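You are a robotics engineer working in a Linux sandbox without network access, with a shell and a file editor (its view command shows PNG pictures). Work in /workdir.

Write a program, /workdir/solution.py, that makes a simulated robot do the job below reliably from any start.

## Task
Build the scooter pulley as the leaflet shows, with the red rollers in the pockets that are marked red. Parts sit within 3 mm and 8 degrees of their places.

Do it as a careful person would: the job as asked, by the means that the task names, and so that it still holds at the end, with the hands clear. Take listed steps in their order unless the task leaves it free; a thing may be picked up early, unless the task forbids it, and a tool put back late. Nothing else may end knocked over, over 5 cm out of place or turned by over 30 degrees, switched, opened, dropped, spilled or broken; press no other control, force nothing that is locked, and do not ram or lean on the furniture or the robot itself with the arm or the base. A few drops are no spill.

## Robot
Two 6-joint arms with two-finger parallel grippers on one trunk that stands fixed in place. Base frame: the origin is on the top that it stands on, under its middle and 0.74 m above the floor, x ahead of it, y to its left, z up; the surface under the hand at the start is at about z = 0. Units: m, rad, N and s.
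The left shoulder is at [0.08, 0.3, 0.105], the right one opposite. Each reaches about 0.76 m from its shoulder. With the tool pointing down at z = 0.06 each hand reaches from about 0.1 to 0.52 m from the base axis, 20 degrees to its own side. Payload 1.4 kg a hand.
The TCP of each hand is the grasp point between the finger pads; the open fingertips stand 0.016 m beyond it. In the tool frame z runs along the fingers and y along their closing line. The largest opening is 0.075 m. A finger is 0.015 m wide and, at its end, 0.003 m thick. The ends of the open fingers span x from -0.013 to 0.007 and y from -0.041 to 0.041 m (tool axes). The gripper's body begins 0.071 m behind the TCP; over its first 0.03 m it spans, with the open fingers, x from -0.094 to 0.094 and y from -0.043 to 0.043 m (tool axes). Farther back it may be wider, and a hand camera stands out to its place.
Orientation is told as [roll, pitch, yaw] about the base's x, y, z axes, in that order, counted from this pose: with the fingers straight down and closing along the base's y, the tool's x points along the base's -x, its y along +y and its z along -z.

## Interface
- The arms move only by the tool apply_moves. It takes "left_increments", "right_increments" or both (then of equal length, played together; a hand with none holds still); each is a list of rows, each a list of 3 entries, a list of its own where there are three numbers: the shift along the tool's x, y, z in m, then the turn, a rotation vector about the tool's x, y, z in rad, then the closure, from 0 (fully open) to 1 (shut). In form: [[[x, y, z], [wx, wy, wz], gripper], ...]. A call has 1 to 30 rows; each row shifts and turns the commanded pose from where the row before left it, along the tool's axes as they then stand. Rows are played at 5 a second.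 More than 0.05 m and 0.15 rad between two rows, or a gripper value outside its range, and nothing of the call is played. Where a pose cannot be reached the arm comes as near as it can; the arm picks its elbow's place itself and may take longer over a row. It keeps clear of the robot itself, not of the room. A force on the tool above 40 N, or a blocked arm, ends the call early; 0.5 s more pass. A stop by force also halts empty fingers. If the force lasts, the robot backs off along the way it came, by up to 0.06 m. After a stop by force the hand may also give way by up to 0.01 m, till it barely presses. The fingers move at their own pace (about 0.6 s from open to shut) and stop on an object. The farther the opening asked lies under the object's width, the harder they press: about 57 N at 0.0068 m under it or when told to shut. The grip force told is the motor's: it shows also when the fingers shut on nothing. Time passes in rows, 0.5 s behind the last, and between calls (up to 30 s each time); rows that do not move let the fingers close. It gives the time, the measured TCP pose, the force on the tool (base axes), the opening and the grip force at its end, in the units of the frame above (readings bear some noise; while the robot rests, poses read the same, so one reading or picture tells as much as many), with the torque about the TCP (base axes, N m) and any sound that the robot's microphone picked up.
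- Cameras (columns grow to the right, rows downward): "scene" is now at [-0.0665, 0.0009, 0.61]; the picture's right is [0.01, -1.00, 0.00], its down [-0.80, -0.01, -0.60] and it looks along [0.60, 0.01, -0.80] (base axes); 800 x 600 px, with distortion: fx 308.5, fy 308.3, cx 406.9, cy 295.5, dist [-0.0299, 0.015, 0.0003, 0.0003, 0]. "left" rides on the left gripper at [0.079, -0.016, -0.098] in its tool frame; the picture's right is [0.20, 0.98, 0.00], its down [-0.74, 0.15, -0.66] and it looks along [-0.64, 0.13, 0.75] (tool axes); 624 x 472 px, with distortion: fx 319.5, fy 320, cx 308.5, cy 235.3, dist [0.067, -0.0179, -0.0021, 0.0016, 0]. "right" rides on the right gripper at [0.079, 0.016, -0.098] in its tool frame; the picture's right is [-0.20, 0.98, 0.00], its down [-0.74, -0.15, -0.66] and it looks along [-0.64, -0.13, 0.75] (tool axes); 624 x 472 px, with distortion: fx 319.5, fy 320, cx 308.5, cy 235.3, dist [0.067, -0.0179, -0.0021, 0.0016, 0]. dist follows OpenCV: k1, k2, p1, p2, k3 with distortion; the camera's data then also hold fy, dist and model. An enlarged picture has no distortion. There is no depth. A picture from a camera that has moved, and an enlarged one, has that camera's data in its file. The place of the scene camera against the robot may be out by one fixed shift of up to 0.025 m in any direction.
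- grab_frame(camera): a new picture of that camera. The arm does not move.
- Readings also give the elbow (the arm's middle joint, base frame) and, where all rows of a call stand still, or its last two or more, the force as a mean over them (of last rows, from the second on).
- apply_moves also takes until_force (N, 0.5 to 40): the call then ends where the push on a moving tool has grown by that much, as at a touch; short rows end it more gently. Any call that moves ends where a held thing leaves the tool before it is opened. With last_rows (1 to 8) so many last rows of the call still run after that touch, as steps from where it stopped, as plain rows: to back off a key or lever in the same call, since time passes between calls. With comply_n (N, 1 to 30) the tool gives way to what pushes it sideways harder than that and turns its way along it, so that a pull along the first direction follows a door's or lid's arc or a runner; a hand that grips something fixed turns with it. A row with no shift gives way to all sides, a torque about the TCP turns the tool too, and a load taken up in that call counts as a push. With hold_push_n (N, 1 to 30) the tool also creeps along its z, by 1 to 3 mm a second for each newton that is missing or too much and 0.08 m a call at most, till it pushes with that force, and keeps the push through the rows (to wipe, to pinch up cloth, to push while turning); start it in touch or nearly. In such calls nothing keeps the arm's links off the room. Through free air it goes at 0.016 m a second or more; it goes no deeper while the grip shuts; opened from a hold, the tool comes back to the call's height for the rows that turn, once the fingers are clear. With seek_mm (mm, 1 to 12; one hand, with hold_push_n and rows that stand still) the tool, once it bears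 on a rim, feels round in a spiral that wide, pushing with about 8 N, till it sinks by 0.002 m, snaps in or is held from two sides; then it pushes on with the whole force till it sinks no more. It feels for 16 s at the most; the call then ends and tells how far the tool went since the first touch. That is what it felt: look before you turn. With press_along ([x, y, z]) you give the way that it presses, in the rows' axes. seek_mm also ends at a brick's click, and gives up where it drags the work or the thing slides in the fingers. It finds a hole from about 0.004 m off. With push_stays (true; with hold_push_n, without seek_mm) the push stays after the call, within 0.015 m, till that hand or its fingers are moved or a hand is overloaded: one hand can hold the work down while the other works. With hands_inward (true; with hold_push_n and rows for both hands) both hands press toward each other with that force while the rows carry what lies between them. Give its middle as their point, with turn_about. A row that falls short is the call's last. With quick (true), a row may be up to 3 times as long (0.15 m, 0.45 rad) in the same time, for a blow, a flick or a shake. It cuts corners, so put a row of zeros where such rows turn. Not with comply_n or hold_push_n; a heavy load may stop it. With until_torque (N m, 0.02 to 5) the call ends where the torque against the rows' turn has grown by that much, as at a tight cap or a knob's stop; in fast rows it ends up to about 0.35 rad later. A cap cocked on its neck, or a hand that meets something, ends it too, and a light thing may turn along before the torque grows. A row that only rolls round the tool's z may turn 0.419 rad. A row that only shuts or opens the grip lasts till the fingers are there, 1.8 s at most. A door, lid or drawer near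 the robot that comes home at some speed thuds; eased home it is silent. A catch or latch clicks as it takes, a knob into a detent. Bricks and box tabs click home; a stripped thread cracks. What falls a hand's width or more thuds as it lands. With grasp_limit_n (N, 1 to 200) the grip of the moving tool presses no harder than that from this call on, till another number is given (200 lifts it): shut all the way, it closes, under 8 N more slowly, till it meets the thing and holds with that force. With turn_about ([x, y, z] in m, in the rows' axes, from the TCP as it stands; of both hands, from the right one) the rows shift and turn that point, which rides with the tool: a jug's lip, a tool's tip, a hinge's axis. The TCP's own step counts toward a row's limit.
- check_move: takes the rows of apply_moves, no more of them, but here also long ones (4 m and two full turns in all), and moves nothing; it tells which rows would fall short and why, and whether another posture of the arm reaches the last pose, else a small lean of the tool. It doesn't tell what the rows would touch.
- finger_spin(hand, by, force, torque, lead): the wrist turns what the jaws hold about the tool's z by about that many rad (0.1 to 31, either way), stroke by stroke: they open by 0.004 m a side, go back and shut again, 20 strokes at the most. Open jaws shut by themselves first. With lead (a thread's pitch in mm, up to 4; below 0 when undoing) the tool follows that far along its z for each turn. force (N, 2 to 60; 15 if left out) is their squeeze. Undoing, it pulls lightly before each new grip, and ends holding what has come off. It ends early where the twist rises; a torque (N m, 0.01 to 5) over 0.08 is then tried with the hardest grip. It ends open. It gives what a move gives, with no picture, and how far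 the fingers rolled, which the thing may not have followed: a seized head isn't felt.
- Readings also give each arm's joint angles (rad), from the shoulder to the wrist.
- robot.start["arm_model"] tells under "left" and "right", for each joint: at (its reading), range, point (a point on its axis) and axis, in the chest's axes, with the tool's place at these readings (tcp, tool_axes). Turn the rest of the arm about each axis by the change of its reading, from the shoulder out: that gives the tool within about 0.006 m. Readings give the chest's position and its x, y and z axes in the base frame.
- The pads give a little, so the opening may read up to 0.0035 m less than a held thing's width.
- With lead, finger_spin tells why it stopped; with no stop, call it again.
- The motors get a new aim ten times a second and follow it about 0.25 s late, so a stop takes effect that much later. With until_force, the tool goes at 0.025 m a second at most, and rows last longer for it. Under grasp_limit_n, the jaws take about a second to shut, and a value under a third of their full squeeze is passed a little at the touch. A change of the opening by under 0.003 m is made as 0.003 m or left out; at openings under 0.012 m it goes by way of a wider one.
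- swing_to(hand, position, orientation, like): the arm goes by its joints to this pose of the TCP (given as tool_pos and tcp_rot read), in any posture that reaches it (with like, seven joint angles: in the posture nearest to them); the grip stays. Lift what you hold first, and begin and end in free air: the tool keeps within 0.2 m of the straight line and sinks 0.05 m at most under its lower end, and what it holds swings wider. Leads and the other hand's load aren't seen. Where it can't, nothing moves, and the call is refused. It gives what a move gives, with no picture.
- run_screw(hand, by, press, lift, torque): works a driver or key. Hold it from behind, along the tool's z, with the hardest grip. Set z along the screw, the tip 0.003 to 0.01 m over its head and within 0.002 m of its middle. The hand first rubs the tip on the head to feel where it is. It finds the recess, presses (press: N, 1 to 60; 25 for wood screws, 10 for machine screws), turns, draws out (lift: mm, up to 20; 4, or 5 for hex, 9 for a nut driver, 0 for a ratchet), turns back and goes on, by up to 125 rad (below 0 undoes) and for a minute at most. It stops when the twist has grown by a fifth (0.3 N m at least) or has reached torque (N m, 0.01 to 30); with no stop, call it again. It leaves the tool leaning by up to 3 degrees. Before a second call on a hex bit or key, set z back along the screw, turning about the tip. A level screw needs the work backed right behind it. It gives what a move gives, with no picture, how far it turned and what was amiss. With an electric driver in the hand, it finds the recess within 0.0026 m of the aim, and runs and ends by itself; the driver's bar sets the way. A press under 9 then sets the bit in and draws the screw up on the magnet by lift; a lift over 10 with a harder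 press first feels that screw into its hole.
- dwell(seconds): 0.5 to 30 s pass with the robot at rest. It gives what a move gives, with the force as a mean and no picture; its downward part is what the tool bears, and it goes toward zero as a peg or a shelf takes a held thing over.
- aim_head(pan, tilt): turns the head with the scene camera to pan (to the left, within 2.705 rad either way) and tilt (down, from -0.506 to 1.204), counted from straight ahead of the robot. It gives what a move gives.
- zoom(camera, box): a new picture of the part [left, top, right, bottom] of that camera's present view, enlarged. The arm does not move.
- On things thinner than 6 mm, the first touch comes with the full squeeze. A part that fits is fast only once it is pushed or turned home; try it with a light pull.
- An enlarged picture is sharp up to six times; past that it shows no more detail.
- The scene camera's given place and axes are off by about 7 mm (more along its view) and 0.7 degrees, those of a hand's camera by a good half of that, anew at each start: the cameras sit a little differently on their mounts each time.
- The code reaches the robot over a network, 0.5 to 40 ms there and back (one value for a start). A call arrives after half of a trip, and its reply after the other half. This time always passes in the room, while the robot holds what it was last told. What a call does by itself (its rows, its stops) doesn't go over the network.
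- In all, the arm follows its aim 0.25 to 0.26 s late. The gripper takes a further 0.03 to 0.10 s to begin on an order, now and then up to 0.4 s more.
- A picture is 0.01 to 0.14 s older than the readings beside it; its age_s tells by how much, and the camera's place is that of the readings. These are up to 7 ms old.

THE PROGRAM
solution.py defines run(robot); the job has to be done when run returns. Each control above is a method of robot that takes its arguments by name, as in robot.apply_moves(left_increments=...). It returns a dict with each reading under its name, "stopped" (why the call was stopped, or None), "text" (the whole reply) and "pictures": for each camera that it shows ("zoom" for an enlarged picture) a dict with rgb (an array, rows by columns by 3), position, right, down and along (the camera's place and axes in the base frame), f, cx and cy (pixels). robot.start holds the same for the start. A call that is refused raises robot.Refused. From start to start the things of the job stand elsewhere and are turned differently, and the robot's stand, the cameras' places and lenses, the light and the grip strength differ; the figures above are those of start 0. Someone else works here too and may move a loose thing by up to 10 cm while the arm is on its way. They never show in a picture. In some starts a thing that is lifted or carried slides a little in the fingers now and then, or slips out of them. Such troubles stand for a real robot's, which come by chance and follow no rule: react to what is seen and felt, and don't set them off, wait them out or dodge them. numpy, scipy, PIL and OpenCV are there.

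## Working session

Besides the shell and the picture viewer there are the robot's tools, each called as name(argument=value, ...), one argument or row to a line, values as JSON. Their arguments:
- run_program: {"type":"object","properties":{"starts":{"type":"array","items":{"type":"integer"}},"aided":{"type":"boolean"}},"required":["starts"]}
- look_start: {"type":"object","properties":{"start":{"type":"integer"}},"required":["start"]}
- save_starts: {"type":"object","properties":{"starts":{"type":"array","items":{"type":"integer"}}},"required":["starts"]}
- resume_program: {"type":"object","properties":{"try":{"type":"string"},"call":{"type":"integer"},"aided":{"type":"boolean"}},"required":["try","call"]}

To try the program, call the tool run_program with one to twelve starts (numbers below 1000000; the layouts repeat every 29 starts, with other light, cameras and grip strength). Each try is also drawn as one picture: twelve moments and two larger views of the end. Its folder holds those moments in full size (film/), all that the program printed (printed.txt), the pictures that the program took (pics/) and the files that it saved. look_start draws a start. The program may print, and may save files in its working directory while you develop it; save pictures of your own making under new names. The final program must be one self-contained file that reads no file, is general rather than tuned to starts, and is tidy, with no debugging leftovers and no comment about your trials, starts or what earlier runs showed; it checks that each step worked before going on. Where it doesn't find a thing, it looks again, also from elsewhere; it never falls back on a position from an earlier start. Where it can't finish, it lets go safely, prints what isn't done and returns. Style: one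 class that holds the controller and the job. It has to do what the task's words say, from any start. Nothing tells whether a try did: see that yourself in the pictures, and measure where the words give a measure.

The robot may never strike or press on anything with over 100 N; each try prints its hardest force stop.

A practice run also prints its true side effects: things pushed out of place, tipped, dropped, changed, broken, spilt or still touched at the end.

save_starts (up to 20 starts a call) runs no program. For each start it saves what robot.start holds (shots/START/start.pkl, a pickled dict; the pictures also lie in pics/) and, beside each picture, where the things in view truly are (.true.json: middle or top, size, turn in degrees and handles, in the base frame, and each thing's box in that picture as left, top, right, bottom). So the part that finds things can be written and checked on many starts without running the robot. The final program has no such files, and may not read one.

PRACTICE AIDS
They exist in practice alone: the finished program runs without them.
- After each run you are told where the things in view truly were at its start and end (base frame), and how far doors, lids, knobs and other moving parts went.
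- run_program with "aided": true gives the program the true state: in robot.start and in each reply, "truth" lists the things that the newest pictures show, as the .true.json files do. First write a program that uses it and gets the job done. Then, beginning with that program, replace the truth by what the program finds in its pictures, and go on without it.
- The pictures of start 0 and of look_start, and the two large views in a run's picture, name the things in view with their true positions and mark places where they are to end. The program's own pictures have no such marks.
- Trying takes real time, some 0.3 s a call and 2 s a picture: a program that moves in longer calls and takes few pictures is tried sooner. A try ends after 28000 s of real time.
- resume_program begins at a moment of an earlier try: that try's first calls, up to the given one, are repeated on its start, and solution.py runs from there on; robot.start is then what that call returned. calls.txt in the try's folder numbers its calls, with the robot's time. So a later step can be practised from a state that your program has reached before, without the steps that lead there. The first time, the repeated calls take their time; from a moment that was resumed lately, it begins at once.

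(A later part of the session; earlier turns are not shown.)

```bash
cd /workdir && cat src/00_header.py src/15_arm.py src/25_parts.py src/55_grasps.py
```

```text
"""Builds the scooter pulley: boss, red rollers, yellow rollers, ramp plate, guide shoes.

The scene camera maps the board. A hand camera then fits edge models of the parts, of the sheave
and of the fingers to its pictures: that calibrates the arm, guides each grasp and each insertion,
and checks the result.
"""
from types import SimpleNamespace as Record

import cv2
import numpy as np
from scipy.ndimage import gaussian_filter1d
from scipy.optimize import least_squares
from scipy.sparse.csgraph import dijkstra
from scipy.spatial import KDTree
from scipy.spatial.transform import Rotation

PIXEL_MIDDLE = 0.5
EDGE_NOISE = 2.0
BOARD_TOP = 0.015
UP = np.array([0.0, 0.0, 1.0])


# ---------------------------------------------------------------- the arm's geometry
# Six angles, zero with the upper arm upright, the forearm level and the tool pointing down:
# turn about z, three pitches about y, a lean about x and the roll about z.

SIDE = {"left": 1, "right": -1}
AXES = (2, 1, 1, 1, 0, 2)
LINKS = np.array([[0.06, 0.3, 0.105], [0.02, 0, 0], [0, 0, 0.264], [0.245, 0, 0.06], [0, 0, -0.074], [0, 0, 0]])
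TOOL = pose(np.diag([-1.0, 1.0, -1.0]), [-0.044, 0, -0.1663])
LOWEST = np.array([-2.5, -1.535, -1.535, -3.106, -1.535, -2.059])
HIGHEST = np.array([2.5, 2.059, 1.483, -0.035, 1.535, 2.059])


def axis_turns(axis, angles):
    i, j = (axis + 1) % 3, (axis + 2) % 3
    T = np.zeros(np.shape(angles) + (4, 4))
    T[..., axis, axis] = T[..., 3, 3] = 1
    T[..., i, i] = T[..., j, j] = np.cos(angles)
    T[..., j, i] = np.sin(angles)
    T[..., i, j] = -T[..., j, i]
    return T


def link_frames(hand, angles):
    """The frames of the six links and of the tool, in the base frame."""
    frames, T = [], np.eye(4)
    for k, axis in enumerate(AXES):
        step = axis_turns(axis, np.asarray(angles)[..., k])
        step[..., :3, 3] = LINKS[k] * [1, SIDE[hand], 1]
        T = T @ step
        frames.append(T)
    return frames + [T @ TOOL]


def forward(hand, angles):
    return link_frames(hand, angles)[-1]


def inverse(hand, T):
    """The angles for tool poses, and how far (rad) they stay inside the limits; below zero: out of reach."""
    W = np.asarray(T) @ inv(TOOL)
    w = W[..., :3, 3] - LINKS[0] * [1, SIDE[hand], 1]
    turn = np.arctan2(w[..., 1], w[..., 0])
    M = axis_turns(2, -turn)[..., :3, :3] @ W[..., :3, :3]
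    pitch = np.arctan2(M[..., 0, 2], M[..., 2, 2])
    lean = -np.arcsin(np.clip(M[..., 1, 2], -1, 1))
    roll = np.arctan2(M[..., 1, 0], M[..., 1, 1])
    out = np.hypot(w[..., 0], w[..., 1]) - LINKS[1, 0] - LINKS[4, 2] * np.sin(pitch)
    up = w[..., 2] - LINKS[4, 2] * np.cos(pitch)
    upper, fore = np.linalg.norm(LINKS[2:4], axis=1)
    cosine = (out ** 2 + up ** 2 - upper ** 2 - fore ** 2) / (2 * upper * fore)
    bend = np.arccos(np.clip(cosine, -1, 1))
    shoulder = np.arctan2(out, up) - np.arctan2(fore * np.sin(bend), upper + fore * np.cos(bend))
    elbow = bend - np.arctan2(LINKS[3, 0], LINKS[3, 2])
    angles = np.stack([turn, shoulder, elbow, pitch - shoulder - elbow, lean, roll], -1)
    room = np.minimum(angles - LOWEST, HIGHEST - angles).min(-1)
    return angles, np.minimum(room, 3 * (0.99 - cosine))


def jacobian(hand, angles):
    """How each joint shifts the TCP and turns the tool, in the base's axes."""
    frames = link_frames(hand, angles)
    axes = np.array([T[:3, axis] for T, axis in zip(frames, AXES)])
    arms = frames[-1][:3, 3] - np.array([T[:3, 3] for T in frames[:6]])
    return np.c_[np.cross(axes, arms), axes].T


def told_angles(state, hand):
    q = np.delete(state[hand + "_joint angles"], 2) - np.array([0, 0, 1, 1, 1, 0]) * np.pi / 2
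    return q * [-SIDE[hand], 1, 1, 1, SIDE[hand], SIDE[hand]]


def as_told(angles, hand):
    """Joint angles as the robot counts them."""
    q = angles * [-SIDE[hand], 1, 1, 1, SIDE[hand], SIDE[hand]] + np.array([0, 0, 1, 1, 1, 0]) * np.pi / 2
    return np.insert(q, 2, 0.0).tolist()


def told_pose(state, hand):
    R = Rotation.from_euler("xyz", state[hand + "_tcp_rot"]).as_matrix()
    return pose(R @ TOOL[:3, :3], state[hand + "_tool_pos"])


def upright(yaw):
    """The tool's axes when it points straight down."""
    return rz(yaw) @ TOOL[:3, :3]


# ---------------------------------------------------------------- the things of the job (sizes in mm)

def sheave_shape(marked=()):
    """Pockets lie at multiples of 60 degrees, posts at 30, 150 and 270 degrees."""
    half, top = 7.62, 22.09
    corner = np.array([46.9, half, top])
    wedge = np.array([corner, [half * np.sqrt(3), half, top], rz(np.pi / 3) @ (corner * [1, -1, 1])])
    sector = joined(path(wedge), strip(wedge, wedge * [1, 1, 0.2]), fan(np.r_[wedge[1:2], arc(47.63, top, 0.16, 0.887, 4)]),
                    path([[28.95, -half, 10.48], [28.95, half, 10.48]]))
    post = moved(pose(rz(np.pi / 6)), block((38, 49.65), (-1.83, 1.83), (top, 43)))
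    mark = path([[46.98, -6.87, 24.41], [52, -6.87, 24.41], [52, 6.87, 24.41], [46.98, 6.87, 24.41]], True)
    rim = []
    for k in range(6):
        start, end = 0.166 * (k in marked), np.pi / 3 - 0.166 * ((k + 1) % 6 in marked)
        piece = [path(arc(r, 23.74, start, end, 12)) for r in (47.63, 51.8)] + [mark] * (k in marked)
        rim.append(moved(pose(rz(k * np.pi / 3)), joined(*piece)))
    wall = turned([(51.8, 4), (51.8, 23.74), (47.63, 23.74), (47.63, top)])
    hub = joined(turned([(16.1, 4), (16.1, 26.3), (15.44, 27.16), (12.37, 27.16), (12.37, 4)], 16),
                 circles((15.44, 27.16), (12.37, 27.16)))
    return in_metres(joined(around(sector, 6), around(post, 3), wall, hub, *rim))


def roller_shape():
    profile = [(0, -7), (8.25, -7), (9, -6.25), (9, 6.25), (8.25, 7), (0, 7)]
    core = circles(*[(radius, z) for radius in (2.1, 5.65) for z in (-7, 7)])
    return in_metres(joined(turned(profile, 16), core, shape(barrels=[profile])))


def boss_shape():
    top = [(12, 12.8), (11.05, 14), (8.03, 14), (7.45, 13.4)]
    profile = [(r, -z) for r, z in top[::-1]] + top
    return in_metres(joined(turned(profile + profile[:1], 16), circles(*profile), shape(barrels=[profile[3:5]])))


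def plate_shape():
    radius, half, root = 45.73, 5.57, 33.4
    start = np.arcsin(half / radius)
    low = np.r_[[[radius * np.cos(start), -half, 0], [root, -half, 0], [root, half, 0]],
                arc(radius, 0, start, 2 * np.pi / 3 - start, 24)]
    high = low + [0, 0, 3]
    coarse = np.r_[0:3, 3:28:4]
    following = [rz(2 * np.pi / 3) @ high[1]]
    third = joined(path(low), path(high), strip(low[coarse], high[coarse]),
                   fan(np.r_[[[0, 0, 3]], high[1:3], following]), fan(np.r_[high[coarse[2:]], following]))
    hub = [(12.92, 3), (12.92, 14.2), (12.03, 14.9), (7.26, 14.9), (7.26, 0)]
    return in_metres(joined(around(third, 3), turned(hub, 16), circles(hub[0], hub[2], hub[3]), shape(barrels=[hub[:2]])))


def shoe_shape():
    """The opening faces +x, and the narrower foot is at the bottom."""
    pieces = []
    for half, bottom, top in ((7.94, -2.5, 7.45), (5, -7.45, -2.5)):
        side = np.array([[-6.45, half, bottom], [6.45, half, bottom], [6.45, 2.5, bottom], [-3, 2.5, bottom]])
        low = np.r_[side, side[::-1] * [1, -1, 1]]
        high = low + [0, 0, top - bottom]
        pieces += [path(low, True), shape(lines=np.stack([low, high], 1))] + [path(high, True)] * (top > 0)
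        pieces += [block(x, y, (bottom, top), lined=False) for x, y in
                   (((-6.45, -3), (-half, half)), ((-3, 6.45), (2.5, half)), ((-3, 6.45), (-half, -2.5)))]
    return in_metres(joined(*pieces))


def fingers_shape(gap):
    """Both fingers in the tool's frame, at a gap given in metres."""
    corners = np.array([[2, -0.2, 16], [-11.2, 0.05, 15.5], [-46.7, 1.55, -26], [2.2, 1.77, -33],
                        [2, 2.84, 16], [2.1, 7.57, -11.2], [2.2, 16.4, -33]]) + [0, 500 * gap, 0]
    pieces = []
    for side in (1, -1):
        tip, heel, back, root, outer_tip, knee, outer_root = corners * [1, side, 1]
        pieces += [path([root, tip, heel, back]), path([tip, outer_tip, knee, outer_root]), fan([root, tip, heel, back]),
                   fan([root, tip, outer_tip, knee, outer_root]), fan([back, heel, outer_tip, knee, outer_root])]
    return in_metres(joined(*pieces, block((-95, 8), (-62, 62), (-110, -40), lined=False)))


BOARD_HALF = np.array([0.36, 0.14])
BOARD = path(BOARD_HALF[[0, 1, 1]] * [[-1, -1, 0], [1, -1, 0], [1, 1, 0], [-1, 1, 0]], True)
LEAFLET = in_metres(path([[-210, -96, 0], [210, -96, 0], [210, 52, 265], [-210, 52, 265]], True))


def spins(count, flips=1):
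    return np.array([pose(rz(2 * np.pi * k / count) @ rx(np.pi * j)) for j in range(flips) for k in range(count)])


def rest(R, height, turns):
    """A way to lie on a level: the part's axes, the height of its origin and the yaws that look different."""
    return Record(R=R, height=height / 1000, yaws=np.radians(turns))


ROLLER_RESTS = [rest(rx(np.pi / 2), 9, range(0, 180, 15)), rest(np.eye(3), 7, [0])]
SHOE_RESTS = [rest(R, height, range(0, 360, 15)) for R, height in (
    (np.eye(3), 7.5), (ry(np.pi / 2), 6.5), (ry(-np.pi / 2), 6.5), (rx(np.pi / 2), 8), (rx(-np.pi / 2), 8), (rx(np.pi), 7.5))]

# alike: the turns that leave the part as it is; size: the radius of a ball round it;
# enough: the quality at which a fit is believed; spans: the lines along which fingers can hold it, with its width there.
X, Y, Z = np.eye(3)
BOSS = Record(name="boss", count=1, shape=boss_shape(), colour=None, alike=spins(24, 2), size=0.018, enough=0.5,
              rests=[rest(np.eye(3), 14, [0]), rest(rx(np.pi / 2), 12, range(0, 180, 12))], spans=[(X, 24), (Z, 28)])
RED = Record(name="red roller", count=3, shape=roller_shape(), colour="red", alike=spins(36, 2), size=0.011, enough=0.3,
             rests=ROLLER_RESTS, spans=[(X, 18), (Z, 14)])
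YELLOW = Record(**{**vars(RED), "name": "yellow roller", "colour": "yellow"})
PLATE = Record(name="ramp plate", count=1, shape=plate_shape(), colour=None, alike=spins(3), size=0.046, enough=0.45,
               rests=[rest(np.eye(3), height, range(0, 120, 6)) for height in (7, 0)],
               spans=[(line, 26) for line in arc(1, 0, 0, np.pi / 4, 3)])
SHOE = Record(name="guide shoe", count=3, shape=shoe_shape(), colour="blue", alike=spins(1), size=0.012, enough=0.3,
              rests=SHOE_RESTS, spans=[(X, 13), (Y, 16), (Z, 15)])
KINDS = (BOSS, RED, YELLOW, PLATE, SHOE)


# ---------------------------------------------------------------- grasps and seats

FINGERTIP = np.array([-0.0046, 0, 0.0158])
PITCHES = np.radians(np.arange(-49, 50, 7))
HOVER = 0.03
CRUISE = 0.11
SKIM = 0.008
ASTRAY = 0.2
PLATE_HEIGHT = 0.0285
RELAY_COST = 4.0
SPARE_GAP = {"fit": 0.012, "relay": 0.01, "free": 0.007}


def grasp(yaw, pitch, height):
    """The tool's pose over a part's origin, with the middle of the fingertips at that height."""
    R = upright(yaw) @ ry(pitch)
    return pose(R, height * UP - R @ FINGERTIP)


def grasps_of(kind):
    """The tool's poses in a part's frame (but for the turns that leave the part as it is), and the width held."""
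    if kind is BOSS:
        return np.array([grasp(0, pitch, 0.004) for pitch in PITCHES]), 0.024
    if kind is PLATE:
        return np.array([grasp(yaw, pitch, 0.007 + 0.004 * abs(pitch))
                         for yaw in np.radians(range(0, 120, 12)) for pitch in PITCHES]), 0.026
    if kind is SHOE:
        return np.array([grasp(yaw, pitch, 0.0005 + 0.003 * abs(pitch)) for yaw in (0, np.pi) for pitch in PITCHES]), 0.016
    return np.array([pose(rx(np.pi / 2)) @ shifted(grasp(0, 0, -0.0005), [0.001, 0, 0])]), 0.014


def carrying_grasps(part):
    """Tool poses (room's axes) that take a part any way it lies, though not fit for its seat: pairs of poses and width."""
    kind, turns = part.kind, (part.T @ part.kind.alike)[:, :3, :3]
    middle = apply(part.T, 0.011 * UP * (kind is PLATE))
    ground = apply(part.T, kind.shape.faces)[..., 2].min() + 0.003 * (kind is PLATE)
    families = []
    for line, width in kind.spans:
        lines = np.r_[turns @ line, -turns @ line]
        lines = lines[np.abs(lines[:, 2]) < 0.2]
        poses = []
        for yaw in np.unique(np.round(np.arctan2(-lines[:, 0], lines[:, 1]) / 0.03)) * 0.03:
            for pitch in np.radians(np.arange(-70, 71, 7)):
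                T = shifted(grasp(yaw, pitch, 0), middle) @ pose(None, 0.003 * UP)
                corner = apply(T, FINGERTIP)[2] - 0.0066 * abs(np.sin(pitch))
                poses.append(shifted(T, max(ground + 0.002 - corner, 0) * UP))
        families += [(np.array(poses), width / 1000)] * bool(poses)
    return families


def pinching_grasps(part):
    """Tool poses (room's axes) that take as much of a part as stands out of a tight place: pairs of poses and width."""
    corners = apply(part.T, part.kind.shape.faces)
    for yaw in np.radians(range(0, 360, 10)):
        poses = [shifted(grasp(yaw, pitch, height), part.T[:3, 3]) for height in (-0.003, 0, 0.003, 0.005) for pitch in PITCHES]
        yield np.array(poses), np.ptp(corners @ upright(yaw)[:, 1])


def settling(kind, R):
    """How parts come to lie that are let go turned by R, and a cost for their tipping over and for lying amiss."""
    ups = np.concatenate([way.R[2] @ kind.alike[:, :3, :3] for way in kind.rests])
    nearest = np.argmax(R[:, 2] @ ups.T, 1)
    up = np.einsum("nij,nj->ni", R, ups[nearest])
    tip = np.arccos(np.clip(up[:, 2], -1, 1))
    amiss = np.array([1 - way.R[2] @ kind.rests[0].R[2] for way in kind.rests])[nearest // len(kind.alike)]
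    return Rotation.from_rotvec(unit(np.cross(up, UP)) * tip[:, None]).as_matrix() @ R, 6 * amiss + 1000 * kind.size * tip ** 2


def standing(kind, R, spots):
    """The poses of parts that are turned by R and touch the ground at spots."""
    corners = np.unique(kind.shape.faces.reshape(-1, 3), axis=0)
    return np.array([pose(turn, spot - (corners @ turn[2]).min() * UP) for turn, spot in zip(R, spots)])


def righting_costs(kind, grasps):
    """The least cost of settling with which a part can be set down from these grasps (part's frame)."""
    back = np.swapaxes(grasps[:, :3, :3], 1, 2)
    return np.min([settling(kind, upright(0) @ ry(pitch) @ back)[1] + pitch ** 2 for pitch in PITCHES[1:-2]], 0)


def slant(arm, T):
    """How far from straight down the hand's camera looks at the fingertips, for tool poses T."""
    return np.arccos(T[..., 2, :3] @ unit(arm.eye[:3, 3] - FINGERTIP))


def cheapest(arm, part, T, cost, width, purpose):
    """The plan to take a part at the cheapest of the tool poses T; an arm that is yet to be calibrated costs more."""
    best = np.unravel_index(np.argmin(cost), cost.shape)
    return Record(cost=cost[best] + 1.5 * (not arm.calibrated), arm=arm, part=part, grasp=inv(part.T) @ T[best],
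                  width=width, purpose=purpose)


def seat(kind, turn, radii, heights, slack, play, R=None):
    """A part's place in the sheave's frame, at a turn in degrees; all lengths in mm.

    radii: where the part's origin goes in and where it ends.
    heights: where it is lined up, where the seat has caught it, where it is let go and where it ends.
    slack: the shifts outward, sideways and up and the three turns (degrees) that pass in lining it up.
    play: how far the part may be taken to lie off its end, sideways and in height, when it is looked at.
    """
    axes = pose(rz(np.radians(turn))) @ pose(None, [radii[0] / 1000, 0, 0])
    entry, caught, release, home = np.array(heights) / 1000
    return Record(kind=kind, axes=axes, T=axes @ pose(R), entry=entry, caught=caught, release=release,
                  home=axes @ pose(R, [(radii[1] - radii[0]) / 1000, 0, home]), play=np.array(play) / 1000,
                  slack=np.r_[np.array(slack[:3]) / 1000, np.radians(slack[3:])])


def seats_of(marked):
    seats = [seat(BOSS, 0, (0, 0), (43.2, 34, 28, 14), (0.7, 0.7, 9, 2, 2, 90), (0.1, 4))]
    seats += [seat(RED if k in marked else YELLOW, 60 * k, (27.5, 25.4), (33.1, 28.2, 25.2, 19), (2, 0.7, 9, 3, 90, 3),
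                   (2, 1), rx(np.pi / 2)) for k in range(6)]
    seats += [seat(PLATE, 30, (0, 0), (29.5, 29.5, 29.5, 28.5), (0.35, 0.35, 1.8, 1.5, 1.5, 0.35), (2, 0.6))]
    return seats + [seat(SHOE, turn, (37.5, 40.5), (53, 36.2, 33.8, 34), (1.8, 0.7, 9, 2.5, 3, 2.5), (1, 4))
                    for turn in (30, 150, 270)]


def off_seat(place, target, T):
    """Where a part at T (sheave's frame) is, and how it is turned from its target, in the seat's axes."""
    into = inv(place.axes)
    return np.r_[(into @ T)[:3, 3], into[:3, :3] @ rotvec(T[:3, :3] @ target[:3, :3].T)]


def seated(place, T):
    """Whether a part at T (sheave's frame) sits in its seat."""
    turn = turn_between(T @ place.kind.alike, place.home).min()
    return np.linalg.norm((T - place.home)[:3, 3].clip([-1, -1, 0])) < 0.0028 and turn < np.radians(9)


def notch_offset(plate, place):
    """How far outward, sideways and upward the plate's notch lies from where it belongs at a shoe's seat."""
    notches = apply(inv(levelled(place.home, PLATE_HEIGHT)) @ plate, arc(0.0405, 0, count=3))
    return notches[np.argmin(np.linalg.norm(notches, axis=1))]


def notch_fits(plate, place):
    outward, sideways, _ = notch_offset(plate, place)
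    return outward < 0.0009 and abs(sideways) < 0.0012


def load_balls(kind, held):
    """The balls of a held part in the tool's frame."""
    if kind is PLATE:
        return carried(held, np.c_[np.r_[arc(0.041, 0, count=16), arc(0.02, 0, count=6)], np.full(24, 0.006)])
    return carried(held, [[0, 0, 0, kind.size]])
```

```bash
cd /workdir && cp -r src bak/src_023 && sh dev/mk.sh && wc -l solution.py && cat dev/mk.sh && cat dev/tap.py
```

```text
2176 solution.py
#!/bin/sh
cd /workdir; cat src/*.py dev/tap.py "$@" > solution.py; python -m py_compile solution.py
python dev/lint.py
# ---- development tap
import pickle, time, traceback
np.set_printoptions(precision=2,suppress=True,linewidth=200)
LOG=[];FITS=[]
class Tap:
    def __init__(s,robot):
        s._r=robot;s.start=robot.start;s.Refused=robot.Refused;s.n=0;s._keep('start',{},robot.start)
    def _keep(s,name,kw,r):
        rr={k:v for k,v in r.items() if k!='pictures'};rr['pictures']={}
        for k,p in r['pictures'].items():
            p['call']=s.n
            rr['pictures'][k]={**p,'rgb':cv2.imencode('.jpg',p['rgb'][...,::-1],[cv2.IMWRITE_JPEG_QUALITY,95,cv2.IMWRITE_JPEG_SAMPLING_FACTOR,cv2.IMWRITE_JPEG_SAMPLING_FACTOR_444])[1]}
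        LOG.append(dict(name=name,kw=kw,r=rr))
    def __getattr__(s,name):
        def f(**kw):
            s.n+=1
            try: r=getattr(s._r,name)(**kw)
            except s.Refused as e: print(f'[{s.n}] REFUSED',name,str(e)[:200]);LOG.append(dict(name=name,kw=kw,r=None));raise
            s._keep(name,kw,r)
            odd=[l for l in r['text'].split('\n') if not l.startswith(('clock','left_','right_','chest','head pan','left joints allow','right joints allow'))]
            if name not in('zoom','grab_frame') and (odd or r['stopped']): say('ROBOT',name,odd)
            return r
        return f
_view_of=view_of
def view_of(p):
    v=_view_of(p);v.call=p.get('call');return v
TRACE=[];_print=print
def say(*a): TRACE.append(f'[{len(LOG)-1}] '+' '.join(str(round(float(x),2) if isinstance(x,(float,np.floating)) else x) for x in a))
def print(*a): say(*a);_print(TRACE[-1][-900:] if 'Traceback' in TRACE[-1] else TRACE[-1][:110])
def note(tag,view,name,seen,**more): FITS.append(dict(tag=tag,call=view.call,name=name,seen=seen,camera=view.camera,screens=view.screens.astype(np.float32)[:40 if tag=='rate' else None],**more))
def tapped(robot,job):
    try: job(Tap(robot))
    except Exception: print(traceback.format_exc())
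    finally: open('trace.txt','w').write('\n'.join(TRACE)+'\n');pickle.dump((LOG,FITS),open('log2.pkl','wb'))
_rate=rate
def rate(view,kind,fit):
    f=_rate(view,kind,fit)
    if view.size[0]<700 and f.length: note('rate',view,kind.name,f.seen,q=f.quality,share=f.share)
    return f
MM=np.array([1e3]*3+[57.3]*3)

def after(name):
    def deco(g):
        f=getattr(PulleyBuilder,name)
        def w(self,*a,**k):
            r=f(self,*a,**k);g(self,r,*a,**k);return r
        setattr(PulleyBuilder,name,w)
    return deco
D=Record(place=None,target=None,q=0,sq=0)
def r1(x): return str((np.asarray(x)).round(1).tolist()).replace(' ','')
def pl(b):
    p=b.plate();return '' if not p else 'plate '+r1(off_seat(p.seat,p.seat.home,p.T)*MM)+' notch '+r1(notch_offset(p.T,D.place)*1e3)
@after('see_sheave')
def _(b,f,view,*a): note('see',view,'sheave',f.seen,q=f.share,share=f.share);D.sq=f.share;D.view=view
@after('see_load')
def _(b,f,arm,view): note('load',view,arm.held.kind.name,f.seen,q=f.quality);D.q=f.quality
@after('pick')
def _(b,r,plan): D.t0=plan.arm.held.T;say('== picked',plan.part.kind.name,plan.arm.name,'' if plan.arm.held.fits else 'RELAY','cost',plan.cost,'gap',b.gap(plan.arm)*1e3,'at',r1(D.t0[:3,3]*1e3),'t',b.state['clock'])
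@after('choose_seat')
def _(b,r,arm): D.place,D.target=r
@after('look_in_hand')
def _(b,r,arm):
    T=arm.held.T;say('  miss',r1(off_seat(D.place,D.target,b.carried_pose(arm))*MM),'q',D.sq,D.q,'held',r1(np.r_[(T-D.t0)[:3,3],rotvec(T[:3,:3]@D.t0[:3,:3].T)]*MM),'SLID'*(arm.held.taken is not D.t0),pl(b))
@after('lower')
def _(b,r,arm,place,target): say('  lower',r,r1(off_seat(place,target,b.carried_pose(arm))*MM),b.state[arm.name+'_contact_force'])
@after('inspect')
def _(b,T,arm,place,*a):
    qs=[f['q'] for f in FITS if f['tag']=='rate' and f['call']==D.view.call]
    note('seat',D.view,place.kind.name,inv(D.view.camera)@b.sheave@T,q=max(qs));say('  seat',seated(place,T),r1(off_seat(place,place.home,T)*MM),D.sq,np.round(qs,2),pl(b))
@after('survey')
def _(b,r): say('survey',' '.join(f'{p.kind.name[:3]}{getattr(p,"quality",0):.2f}' for p in b.lying))
def run(robot): tapped(robot,lambda r:PulleyBuilder(r).build())

@after('skim')
def _(b,w,arm,*a):
    if w is None: say('  noskim')
def where(b,p): return f'{p.kind.name[:3]}{getattr(p,"quality",0):.2f}'+r1((inv(b.sheave)@p.T)[:3,3]*1e3)+f'/{np.degrees(np.arccos(np.clip(p.T[2,2],-1,1))):.0f}'
@after('search')
def _(b,r,kind): say('search',*[where(b,p) for p in b.at_hand(kind)])
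@after('sight')
def _(b,r,arm,part): say('sight',where(b,part))
```

run_program(
  starts=[19,3,9,13],
  aided=true,
)

```text
start 19: the program ran to its end; ended at 572 s after 347 calls; force stops 0; side effects: none; picture: runs/023_start19/film.png
truly, at the start (base frame, m): red roller middle [0.226, 0.151, 0.024], turned 6.0 degrees; yellow roller middle [0.2, 0.4, 0.024], turned 6.0 degrees; red roller middle [0.231, 0.097, 0.024], turned 6.0 degrees; yellow roller middle [0.195, 0.455, 0.024], turned 6.0 degrees; red roller middle [0.237, 0.042, 0.024], turned 6.0 degrees; yellow roller middle [0.189, 0.509, 0.024], turned 6.0 degrees; pulley boss middle [0.425, 0.23, 0.029], turned 2.0 degrees; ramp plate middle [0.309, 0.522, 0.03], turned -84.0 degrees; guide shoe middle [0.344, 0.382, 0.023], turned 17.0 degrees; guide shoe middle [0.375, 0.115, 0.023], turned -81.0 degrees; guide shoe middle [0.372, 0.058, 0.023], turned -38.0 degrees; pulley sheave middle [0.278, 0.282, 0.037], turned -84.0 degrees; pulley board middle [0.298, 0.284, 0.015], turned -84.0 degrees
truly, at the end (base frame, m): yellow roller middle [0.258, 0.267, 0.034], turned -145.0 degrees; yellow roller middle [0.276, 0.307, 0.034], turned 93.0 degrees; pulley boss middle [0.278, 0.282, 0.029], turned 5.0 degrees; ramp plate middle [0.278, 0.282, 0.051], turned -85.0 degrees; guide shoe middle [0.295, 0.319, 0.049], turned 65.0 degrees; guide shoe middle [0.238, 0.278, 0.049], turned -175.0 degrees; guide shoe middle [0.301, 0.249, 0.049], turned -55.0 degrees; pulley sheave middle [0.278, 0.282, 0.037], turned -85.0 degrees; pulley board middle [0.298, 0.284, 0.015], turned -84.0 degrees
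[172] Setback: the yellow roller is no longer where it was seen
[344] The pulley is built.

start 3: the program ran to its end; ended at 558 s after 323 calls; force stops 0; side effects: none; picture: runs/023_start3/film.png
truly, at the start (base frame, m): red roller middle [0.27, 0.136, 0.024], turned -47.0 degrees; yellow roller middle [0.453, 0.306, 0.024], turned -47.0 degrees; red roller middle [0.23, 0.099, 0.024], turned -47.0 degrees; yellow roller middle [0.494, 0.344, 0.024], turned -47.0 degrees; red roller middle [0.189, 0.061, 0.024], turned -47.0 degrees; yellow roller middle [0.534, 0.381, 0.024], turned -47.0 degrees; pulley boss middle [0.368, 0.04, 0.029], turned -26.0 degrees; ramp plate middle [0.616, 0.293, 0.03], turned -137.0 degrees; guide shoe middle [0.337, -0.05, 0.023], turned -169.0 degrees; guide shoe middle [0.451, 0.007, 0.023], turned 166.0 degrees; guide shoe middle [0.249, -0.088, 0.023], turned 155.0 degrees; pulley sheave middle [0.406, 0.173, 0.037], turned -137.0 degrees; pulley board middle [0.42, 0.159, 0.015], turned -137.0 degrees; leaflet middle [0.559, -0.064, 0.133], turned -138.0 degrees
truly, at the end (base frame, m): yellow roller middle [0.382, 0.18, 0.034], turned 165.0 degrees; yellow roller middle [0.425, 0.191, 0.034], turned 44.0 degrees; yellow roller middle [0.413, 0.148, 0.034], turned -77.0 degrees; pulley boss middle [0.406, 0.173, 0.029], turned -31.0 degrees; ramp plate middle [0.406, 0.173, 0.051], turned -136.0 degrees; guide shoe middle [0.395, 0.134, 0.049], turned -106.0 degrees; guide shoe middle [0.446, 0.183, 0.049], turned 14.0 degrees; guide shoe middle [0.378, 0.202, 0.049], turned 134.0 degrees
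[142] Setback: the yellow roller is no longer where it was seen
[321] The pulley is built.

start 9: the program ran to its end; ended at 565 s after 362 calls; force stops 0; side effects: none; picture: runs/023_start9/film.png
truly, at the start (base frame, m): red roller middle [0.209, 0.144, 0.024], turned 1.0 degrees; yellow roller middle [0.206, 0.394, 0.024], turned 1.0 degrees; red roller middle [0.21, 0.089, 0.024], turned 1.0 degrees; yellow roller middle [0.205, 0.449, 0.024], turned 1.0 degrees; red roller middle [0.21, 0.034, 0.024], turned 1.0 degrees; yellow roller middle [0.204, 0.504, 0.024], turned 1.0 degrees; pulley boss middle [0.401, 0.251, 0.029], turned -136.0 degrees; ramp plate middle [0.325, 0.506, 0.03], turned -89.0 degrees; guide shoe middle [0.353, 0.323, 0.023], turned -107.0 degrees; guide shoe middle [0.364, 0.198, 0.023], turned 90.0 degrees; guide shoe middle [0.246, 0.011, 0.023], turned -35.0 degrees; pulley sheave middle [0.272, 0.27, 0.037], turned -89.0 degrees; pulley board middle [0.292, 0.27, 0.015], turned -89.0 degrees
truly, at the end (base frame, m): yellow roller middle [0.251, 0.257, 0.034], turned -149.0 degrees; yellow roller middle [0.272, 0.296, 0.034], turned 91.0 degrees; pulley boss middle [0.273, 0.27, 0.029], turned -130.0 degrees; ramp plate middle [0.272, 0.27, 0.051], turned -89.0 degrees; guide shoe middle [0.293, 0.236, 0.049], turned -59.0 degrees; guide shoe middle [0.291, 0.305, 0.049], turned 61.0 degrees; guide shoe middle [0.232, 0.27, 0.049], turned -179.0 degrees; pulley sheave middle [0.272, 0.27, 0.037], turned -89.0 degrees
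[359] The pulley is built.

start 13: the program ran to its end; ended at 557 s after 342 calls; force stops 0; side effects: none; picture: runs/023_start13/film.png
truly, at the start (base frame, m): red roller middle [0.294, 0.116, 0.024], turned -48.0 degrees; yellow roller middle [0.481, 0.282, 0.024], turned -48.0 degrees; red roller middle [0.253, 0.08, 0.024], turned -48.0 degrees; yellow roller middle [0.522, 0.319, 0.024], turned -48.0 degrees; red roller middle [0.212, 0.043, 0.024], turned -48.0 degrees; yellow roller middle [0.563, 0.355, 0.024], turned -48.0 degrees; pulley boss middle [0.492, 0.009, 0.029], turned 124.0 degrees; ramp plate middle [0.643, 0.265, 0.03], turned -138.0 degrees; guide shoe middle [0.625, 0.137, 0.023], turned -125.0 degrees; guide shoe middle [0.408, -0.049, 0.023], turned -12.0 degrees; guide shoe middle [0.195, -0.058, 0.023], turned -121.0 degrees; pulley sheave middle [0.431, 0.15, 0.037], turned -138.0 degrees; pulley board middle [0.444, 0.135, 0.015], turned -138.0 degrees; leaflet middle [0.613, -0.055, 0.133], turned -138.0 degrees
truly, at the end (base frame, m): yellow roller middle [0.451, 0.166, 0.034], turned 40.0 degrees; yellow roller middle [0.407, 0.159, 0.034], turned 159.0 degrees; yellow roller middle [0.435, 0.125, 0.034], turned 99.0 degrees; pulley boss middle [0.431, 0.15, 0.029], turned 146.0 degrees; ramp plate middle [0.432, 0.15, 0.051], turned -20.0 degrees; guide shoe middle [0.405, 0.181, 0.049], turned 130.0 degrees; guide shoe middle [0.471, 0.157, 0.049], turned 10.0 degrees; guide shoe middle [0.417, 0.112, 0.049], turned -110.0 degrees
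[339] The pulley is built.
```

```bash
cd /workdir && ls shots/1 shots/1/pics && cat shots/1/pics/*scene.true.json | head -c 3500; cat dev/sim.py; cat src/50_room.py
```

```text
shots/1:
pics
start.pkl

shots/1/pics:
000_left.json
000_left.png
000_left.true.json
000_right.json
000_right.png
000_right.true.json
000_scene.json
000_scene.png
000_scene.true.json
{"time_s": 0.0, "things": [{"name": "red roller", "centre": [0.383, 0.01, 0.024], "size": [0.018, 0.018, 0.014], "yaw": -91.0, "tilt": 90, "foot_top_z": [0.015, 0.033], "box": [389, 282, 396, 291]}, {"name": "yellow roller", "centre": [0.633, 0.004, 0.024], "size": [0.018, 0.018, 0.014], "yaw": -91.0, "tilt": 90, "foot_top_z": [0.015, 0.033], "box": [387, 212, 394, 221]}, {"name": "red roller", "centre": [0.328, 0.011, 0.024], "size": [0.018, 0.018, 0.014], "yaw": -91.0, "tilt": 90, "foot_top_z": [0.015, 0.033], "box": [389, 301, 397, 310]}, {"name": "yellow roller", "centre": [0.688, 0.002, 0.024], "size": [0.018, 0.018, 0.014], "yaw": -91.0, "tilt": 90, "foot_top_z": [0.015, 0.033], "box": [387, 200, 393, 207]}, {"name": "red roller", "centre": [0.273, 0.012, 0.024], "size": [0.018, 0.018, 0.014], "yaw": -91.0, "tilt": 90, "foot_top_z": [0.015, 0.033], "box": [390, 323, 398, 332]}, {"name": "yellow roller", "centre": [0.743, 0.001, 0.024], "size": [0.018, 0.018, 0.014], "yaw": -91.0, "tilt": 90, "foot_top_z": [0.015, 0.033], "box": [386, 189, 392, 196]}, {"name": "pulley boss", "centre": [0.363, -0.131, 0.029], "size": [0.024, 0.024, 0.028], "yaw": -87.0, "tilt": 0, "foot_top_z": [0.015, 0.043], "box": [447, 281, 459, 296]}, {"name": "ramp plate", "centre": [0.74, -0.119, 0.03], "size": [0.092, 0.092, 0.015], "yaw": 179.0, "tilt": 0, "foot_top_z": [0.022, 0.037], "box": [413, 181, 444, 201]}, {"name": "guide shoe",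 "centre": [0.381, -0.204, 0.023], "size": [0.013, 0.016, 0.015], "yaw": -97.0, "tilt": 0, "foot_top_z": [0.015, 0.03], "box": [478, 277, 485, 286]}, {"name": "guide shoe", "centre": [0.622, -0.139, 0.023], "size": [0.013, 0.016, 0.015], "yaw": 145.0, "tilt": 0, "foot_top_z": [0.015, 0.03], "box": [437, 212, 444, 221]}, {"name": "guide shoe", "centre": [0.2, -0.093, 0.023], "size": [0.013, 0.016, 0.015], "yaw": 52.0, "tilt": 0, "foot_top_z": [0.015, 0.03], "box": [442, 350, 451, 361]}, {"name": "leaflet", "centre": [0.526, -0.333, 0.133], "size": [0.42, 0.193, 0.265], "yaw": 179.0, "tilt": 0, "foot_top_z": [0.0, 0.265], "box": [467, 104, 577, 308]}, {"name": "pulley board", "centre": [0.506, -0.079, 0.015], "size": [0.72, 0.28, 0.029], "yaw": 179.0, "tilt": 0, "foot_top_z": [0.0, 0.029], "box": [367, 169, 509, 388]}, {"name": "pulley sheave", "centre": [0.507, -0.059, 0.037], "size": [0.104, 0.104, 0.043], "yaw": 179.0, "tilt": 0, "foot_top_z": [0.015, 0.058], "box": [396, 226, 437, 263]}]}# kinematic stand-in: tests planning only.  sim.py <mode> <repeats> [starts]
exec(open('/workdir/dev/lib.py').read())
import time
class Fake:
    class Refused(Exception): pass
    def __init__(s,st): s.start=st;s.s=dict(st);s.C={h:told_pose(st,h) for h in SIDE};s.s['text']='';s.s['stopped']=None;s.b=None;s.worst=1
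    def put(s,h,T):
        q,room=inverse(h,T)
        if room<-.02 or (q<LOWEST).any() or (q>HIGHEST).any(): s.s['text']='out of reach';s.C[h]=forward(h,told_angles(s.s,h));return False
        s.C[h]=T;s.s[h+'_joint angles']=as_told(q,h);return True
    def apply_moves(s,**kw):
        (k,rows),=kw.items();h=k.split('_')[0];s.s=dict(s.s,text='');arm=s.b.arms[h=='right'];Q=[]
        for a,w,c in rows:
            assert np.linalg.norm(a)<.05 and np.linalg.norm(w)<.15,(a,w)
            if not s.put(h,nudge(s.C[h],np.r_[a,w])): break
            Q.append(told_angles(s.s,h))
        s.s[h+'_finger_gap']=s.b.w-.001 if c==1 else .075*(1-c)
        if Q:
            c=s.b.clearance(arm,np.array(Q),s.s[h+'_finger_gap'],s.b.part);s.worst=min(s.worst,c.min())
            if c.min()<-.003: import traceback;s.b.log.append(f"HIT{c.min()*1e3:.0f}@{c.argmin()}/{len(c)}{h[0]}:"+'>'.join(f.name for f in traceback.extract_stack()[-6:-2]))
        return s.s
    def swing_to(s,hand,position,orientation,like): s.put(hand,pose(Rotation.from_euler('xyz',orientation).as_matrix()@TOOL[:3,:3],position));return s.s
class Sim(PulleyBuilder):
    part=None;w=0
    def setup(b,things,rng,mode):
        g=lambda n:[pose(rz(np.radians(t['yaw'])),t['centre']) for t in things if n in t['name']]
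        b.board=levelled(g('board')[0],BOARD_TOP)@pose(rz(0));b.sheave=b.board@pose(None,[0,-.02,0]);b.leaflet=levelled((g('leaflet')+[b.board@pose(None,[0,.255,0])])[0],0)
        b.sheave=b.sheave@pose(rz(np.radians(SY)))
        b.open_seats=seats_of((0,2,4));B=b.board
        b.lying=[Record(kind=k,T=B@pose(ry(np.pi/2),[s*x,-.085,.009])) for k,s in((RED,1),(YELLOW,-1)) for x in(.125,.18,.235)]
        b.lying+=[Record(kind=PLATE,T=B@pose(rz(np.radians(SY+30)),[-.235,.035,.007]))]+[Record(kind=BOSS,T=levelled(T,.029)) for T in g('boss')]+[Record(kind=SHOE,T=levelled(T,.0225)) for T in g('shoe')]
        for k in KINDS:
            while b.missing(k)>0: b.lying.append(Record(kind=k,T=B@pose(None,[rng.uniform(0,.3),.08,k.rests[0].height])))
        for p in b.lying:
            if mode and (p.kind is not PLATE or mode==1):
                for _ in range(100):
                    way=p.kind.rests[0] if mode==1 else rng.choice(p.kind.rests);a=rng.uniform(0,7)
                    T=pose(rz(rng.uniform(0,7))@way.R,np.r_[p.T[:2,3]+rng.uniform(.03,.1)*np.array([np.cos(a),np.sin(a)]),BOARD_TOP+way.height*(p.kind is not PLATE)]);P=b.pillars(p)
                    if on_board(B,T[:3,3],-p.kind.size) and (np.linalg.norm(P[:,:2]-T[:2,3],axis=1)-P[:,3]).min()>p.kind.size+.01: p.T=T;break
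        for a in b.arms: a.lag=np.full(6,1e-4)
        b.log=[]
    def find_sheave(b): return True
    def survey(b): b.park_both()
    def sight(b,*a): pass
    def look_in_hand(b,*a): pass
    def see_load(b,*a): pass
    def hand_look(b,*a): pass
    def review(b,*a): pass
    def overview(b): pass
    def inspect(b,arm,place,lost=False): return place.home
    def calibrate(b,arm):
        b.set_gap(arm,.075);n=0
        for q in b.stations(arm,apply(b.sheave,.02*UP),0)[:1]: b.travel(arm,q);n+=1
        arm.calibrated=True;b.log.append(f'cal{n}')
    def let_go(b,arm):
        b.part=b.lying[-1] if b.lying else None;super().let_go(arm)
    def skim(b,arm,*a):
        w=super().skim(arm,*a)
        b.log+=['X']*(w is None and b.log[-1]!='X');return w
    def pick(b,plan):
        b.part=plan.part;b.w=plan.width;b.log.append(f"{plan.part.kind.name[:2]}{'R' if plan.arm.name=='right' else ''}{ {'fit':'','relay':'*','free':'#'}[plan.purpose]}{plan.cost:.1f}");super().pick(plan)
SY=float(os.environ.get('SY',0))
if __name__=='__main__':
  mode=int(sys.argv[1]);_p=print
  for s in map(int,sys.argv[3:] or range(20)):
    for rep in range(int(sys.argv[2])):
        st,things=shot(s);r=Fake(st);b=Sim(r);r.b=b;b.setup(things,np.random.default_rng(rep+100*s),mode);t=time.time()
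        def print(*a):
            m=' '.join(map(str,a))[:60]
            if m not in b.log and 'built' not in m and 'Not done' not in m: b.log.append(m)
        b.build();_p(s,f'{time.time()-t:.0f}s clr{r.worst*1e3:.0f}',*b.log,flush=True)
# ---------------------------------------------------------------- where the hand truly is
# arm.errors: six joint offsets, six sags per N m, a nudge of the tool and a shift of the arm's foot.

ERROR_SPREADS = np.r_[0.03, 0.012, 0.012, 0.04, 0.04, 0.04, 0.001, 0.002, 0.002, 0.01, 0.01, 0.01,
                      0.004, 0.002, 0.002, 0.008, 0.008, 0.008, 0.02, 0.02, 0.002]
MASSES = ((1, [0, 0, 0.13], 1.47), (2, [0.12, 0, 0.055], 0.98), (3, [0.03, 0, -0.06], 0.47),
          (4, [0, 0, -0.03], 0.4), (5, [0, 0, -0.09], 0.6))


def joint_errors(arm, angles):
    frames = link_frames(arm.name, angles)
    loads = np.zeros(np.shape(angles))
    for link, middle, mass in MASSES:
        at = frames[link][..., :3, :] @ np.r_[middle, 1]
        for k, T in enumerate(frames[:link + 1]):
            loads[..., k] += (np.cross(at - T[..., :3, 3], -9.81 * mass * UP) * T[..., :3, AXES[k]]).sum(-1)
    return arm.errors[:6] + loads * arm.errors[6:12]


def tool_at(arm, angles):
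    """The tool's pose in the room when the joints read these angles."""
    T = forward(arm.name, angles + joint_errors(arm, angles))
    return shifted(nudge(T, arm.errors[12:18]), arm.errors[18:])


def angles_for(arm, T):
    """The readings that put the tool at T in the room, and how far they stay inside the limits."""
    true, room = inverse(arm.name, shifted(T, -arm.errors[18:]) @ inv(nudge(np.eye(4), arm.errors[12:18])))
    angles = true - joint_errors(arm, true - arm.errors[:6])
    return angles, np.minimum(room + 0.05, inverse(arm.name, forward(arm.name, angles))[1])


def calibrated(arm, sights, sheave):
    """The errors that best explain sights of the sheave: pairs of readings and of its pose in the camera."""
    angles = np.array([a for a, _ in sights])

    def misses(errors):
        tools = tool_at(Record(name=arm.name, errors=errors), angles)
        miss = np.array([between(sheave, T @ arm.eye @ seen) for T, (_, seen) in zip(tools, sights)])
        return np.r_[(miss / np.repeat([0.0005, 0.003], 3)).ravel(), errors / ERROR_SPREADS]

    return least_squares(misses, arm.errors, x_scale=ERROR_SPREADS, loss="soft_l1", f_scale=3).x


def lifted(hand, angles, height, tilt=2.0):
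    """The angles with the TCP straight above; the tool tilts outward (rad/m), which keeps it in reach."""
    T = forward(hand, angles)
    T[..., :3, :3] = forward(hand, angles - [0, tilt * height, 0, 0, 0, 0])[..., :3, :3]
    return inverse(hand, shifted(T, height * UP))[0]


def raised(hand, angles, height):
    """The angles with the TCP straight above, and the tool tilted no more than the joints' limits ask."""
    options = np.array([lifted(hand, angles, height, tilt) for tilt in (0, 1, 2, 3)])
    return options[np.argmax(np.minimum(inverse(hand, forward(hand, options))[1], 0.02))]


def run_up(hand, angles, height):
    """Angles a little above, from which every joint has to slide to get back: a joint that sticks can't be aimed."""
    back, J = raised(hand, angles, height) - angles, jacobian(hand, angles)
    least = np.array([0.008, 0.016, 0.01, 0.01, 0.014, 0.01])
    ways = np.r_[1, np.sign(back[1:4]), -np.sign(J[:2, 0] @ J[:2, 4]), -np.sign(angles[5])]
    return angles + np.where(np.abs(back) < least, ways * least, back)


# ---------------------------------------------------------------- keeping clear
# The robot is a set of balls (x, y, z, radius); small things are upright pillars (x, y, top, radius).

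LINK_BALLS = ((1, [[0, 0, z, 0.04] for z in (0.06, 0.11, 0.16, 0.21)]),
              (2, [[0, 0, 0, 0.055], [0.04, 0, 0.05, 0.045]] + [[x, 0, 0.06, 0.04] for x in (0.1, 0.15, 0.2)]),
              (3, [[0, 0, 0, 0.048], [0.06, 0, -0.03, 0.042], [0.065, 0, -0.074, 0.045], [0, 0, -0.074, 0.044]]))
FINGER_BALLS = np.array([[0.5, 1.5, 14.5, 1.5], [-4.6, 1.5, 14.3, 1.5], [-9.7, 1.5, 14, 1.5], [-0.5, 2.3, 5, 2.5],
                         [-9, 2.3, 5, 2.5], [-17, 2.3, 5, 2.5], [-1.5, 3.5, -7, 3.5], [-14, 3.5, -7, 3.5],
                         [-26, 3.5, -7, 3.5], [-4, 7, -24, 7], [-20, 7, -24, 7], [-37, 7, -24, 7], [-62, 9, -41, 8]])


def hand_balls(hand, gap):
    """The balls of the hand in the tool's frame, the fingers first."""
    finger = FINGER_BALLS + [0, 500 * gap, 0, 0]
    body = np.array([[x, max(500 * gap + 10, 28), -58, 19] for x in (-76, -44, -10)])
    rest_of_it = [[-76, 0, -60, 19], [-10, 0, -60, 19], [-44, 0, -90, 36], [-44, 0, -125, 36],
                  [20, -6 * SIDE[hand], -92, 14], [52, -12 * SIDE[hand], -100, 14], [88, -18 * SIDE[hand], -108, 26]]
    return np.r_[finger, finger * [1, -1, 1, 1], body, body * [1, -1, 1, 1], rest_of_it] / 1000


def carried(T, balls):
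    """Balls as they ride with poses T."""
    balls = np.asarray(balls, float)
    middles = balls[:, :3] @ np.swapaxes(T[..., :3, :3], -1, -2) + T[..., None, :3, 3]
    return np.concatenate([middles, np.broadcast_to(balls[:, 3:], middles.shape[:-1] + (1,))], -1)


def arm_balls(arm, angles, gap):
    """The balls of the links and those of the hand, in the room."""
    frames = link_frames(arm.name, angles + arm.errors[:6])
    links = [carried(shifted(frames[link], arm.errors[18:]), balls) for link, balls in LINK_BALLS]
    return np.concatenate(links, -2), carried(tool_at(arm, angles), hand_balls(arm.name, gap))


def off_balls(balls, others):
    apart = np.linalg.norm(balls[..., :, None, :3] - others[..., None, :, :3], axis=-1)
    return (apart - balls[..., :, None, 3] - others[..., None, :, 3]).min((-1, -2))


def off_pillars(balls, pillars):
    d = balls[..., None, :3] - pillars[:, :3]
    beside, above = np.hypot(d[..., 0], d[..., 1]) - pillars[:, 3], d[..., 2]
    apart = np.where((beside > 0) & (above > 0), np.hypot(beside, above), np.maximum(beside, above))
    return (apart - balls[..., None, 3]).min((-1, -2))


def off_leaflet(balls, leaflet):
    """Clearance from the leaflet's stand and from the wall behind it."""
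    x, y, z = np.moveaxis(apply(inv(leaflet), balls[..., :3]), -1, 0)
    out = np.stack([np.abs(x) - 0.21, z - 0.265, 0.488 * z - 0.873 * (y + 0.096)])
    stand = np.linalg.norm(np.maximum(out, 0), axis=0) + np.minimum(out.max(0), 0)
    return (np.minimum(stand, 0.11 - y) - balls[..., 3]).min(-1) - 0.005


def in_shade(eye, spots, balls):
    """Which spots the balls hide from the eye."""
    aside = np.linalg.norm(np.cross(balls[..., None, :3] - eye, unit(spots - eye)), axis=-1)
    return (aside < balls[..., 3:] + 0.01).any(-2)


def pillars_round(radius, start, count, top, size):
    return np.c_[arc(radius, top, start, start + 2 * np.pi, count)[1:], np.full(count, size)] / 1000


SHEAVE_PILLARS = np.r_[[[0, 0, 0.0225, 0.052], [0, 0, 0.028, 0.016]], pillars_round(40.5, np.pi / 6, 3, 43, 3),
                       pillars_round(47, np.pi / 6, 3, 43, 3)]
BOARD_PILLARS = np.r_[pillars_round(60, np.pi / 4, 4, 14, 12) - [0, 0.02, 0, 0], [[-0.135, 0.025, 0.008, 0.007]]]
HOLDERS = np.array([[-235, 35, 7, 25]] + [[x + dx, y, 3, 2.5] for x in (-235, -180, -125, 125, 180, 235)
                                          for dx in (-4.5, 0, 4.5) for y in (-93.5, -76.5)]) / 1000


def part_pillars(kind, T):
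    if kind is PLATE:
        return carried(T, [[0, 0, 0.003, 0.046], [0, 0, 0.015, 0.013]])
    corners = kind.shape.faces.reshape(-1, 3) @ T[:3, :3].T
    return np.r_[T[:3, 3] + corners[:, 2].max() * UP, np.hypot(*corners[:, :2].T).max()][None]


def beside_pillars(points, pillars):
    return (np.linalg.norm(points[:, None, :2] - pillars[:, :2], axis=-1) - pillars[:, 3]).min(1)


def resampled(points, lengths, count):
    """Points at even steps along a line whose pieces have these lengths."""
    run = np.r_[0, np.cumsum(lengths + 1e-9)]
    return np.array([np.interp(np.linspace(0, run[-1], count), run, column) for column in points.T]).T


def open_route(board, pillars, start, end, size):
    """A way, seen from above, that keeps a part of this size over bare board wherever it can."""
    low, high = np.minimum(start, end) - 0.12, np.maximum(start, end) + 0.12
    cells = np.r_[[start, end], np.mgrid[low[0]:high[0]:0.004, low[1]:high[1]:0.004].reshape(2, -1).T]
    risk = 1 + 10 * (1 - beside_pillars(cells, pillars) / (size + 0.015)).clip(0, 1) ** 2
    risk += 5 * ~on_board(board, np.insert(cells, 2, BOARD_TOP, 1), -0.04)
    tree = KDTree(cells)
    links = tree.sparse_distance_matrix(tree, 0.0092, output_type="coo_matrix")
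    links.data *= risk[links.row] + risk[links.col]
    onward, way = dijkstra(links, indices=1, return_predecessors=True)[1], [0]
    while way[-1] != 1:
        way.append(onward[way[-1]])
    return gaussian_filter1d(cells[[0] * 4 + way + [1] * 4], 1.0, axis=0)


def bearing_load(arm, angles, load, places):
    """Angles that bring a point of the tool's frame to places.

    The wrist's posture is as in the angles given, but tilted outward where the reach asks for that.
    """
    angles = np.array(np.broadcast_to(angles, places.shape[:-1] + (6,)))
    for _ in range(10):
        T = tool_at(arm, angles)
        T[..., :3, 3] = places - T[..., :3, :3] @ load
        solved, room = angles_for(arm, T)
        angles[..., 0] = solved[..., 0]
        angles[..., 1] -= 0.4 * (solved[..., 3] - HIGHEST[3] + 0.04).clip(0)
    return solved, room


def eased(count):
    """Shares of the way, row by row, for a move that starts and ends gently."""
    return (1 - np.cos(np.pi * np.arange(1, count + 1) / count))[:, None] / 2


def curve(start, via, end, shares):
    """Angles on the parabola that runs from start through via to end."""
    return start + shares * (end - start) + 4 * shares * (1 - shares) * (via - (start + end) / 2)[..., None, :]


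def paced(hand, start, end, stride, via=None):
    """The fewest rows of angles from start to end in which no step is longer than stride or turns too far."""
    via = (start + end) / 2 if via is None else via
    for count in range(2, 200):
        angles = curve(start, via, end, eased(count))
        T = forward(hand, np.r_[[start], angles])
        turns = turn_between(T[1:], T[:-1])
        if np.linalg.norm(np.diff(T[:, :3, 3], axis=0), axis=1).max() < stride and turns.max() < 0.14:
            break
    return angles
```

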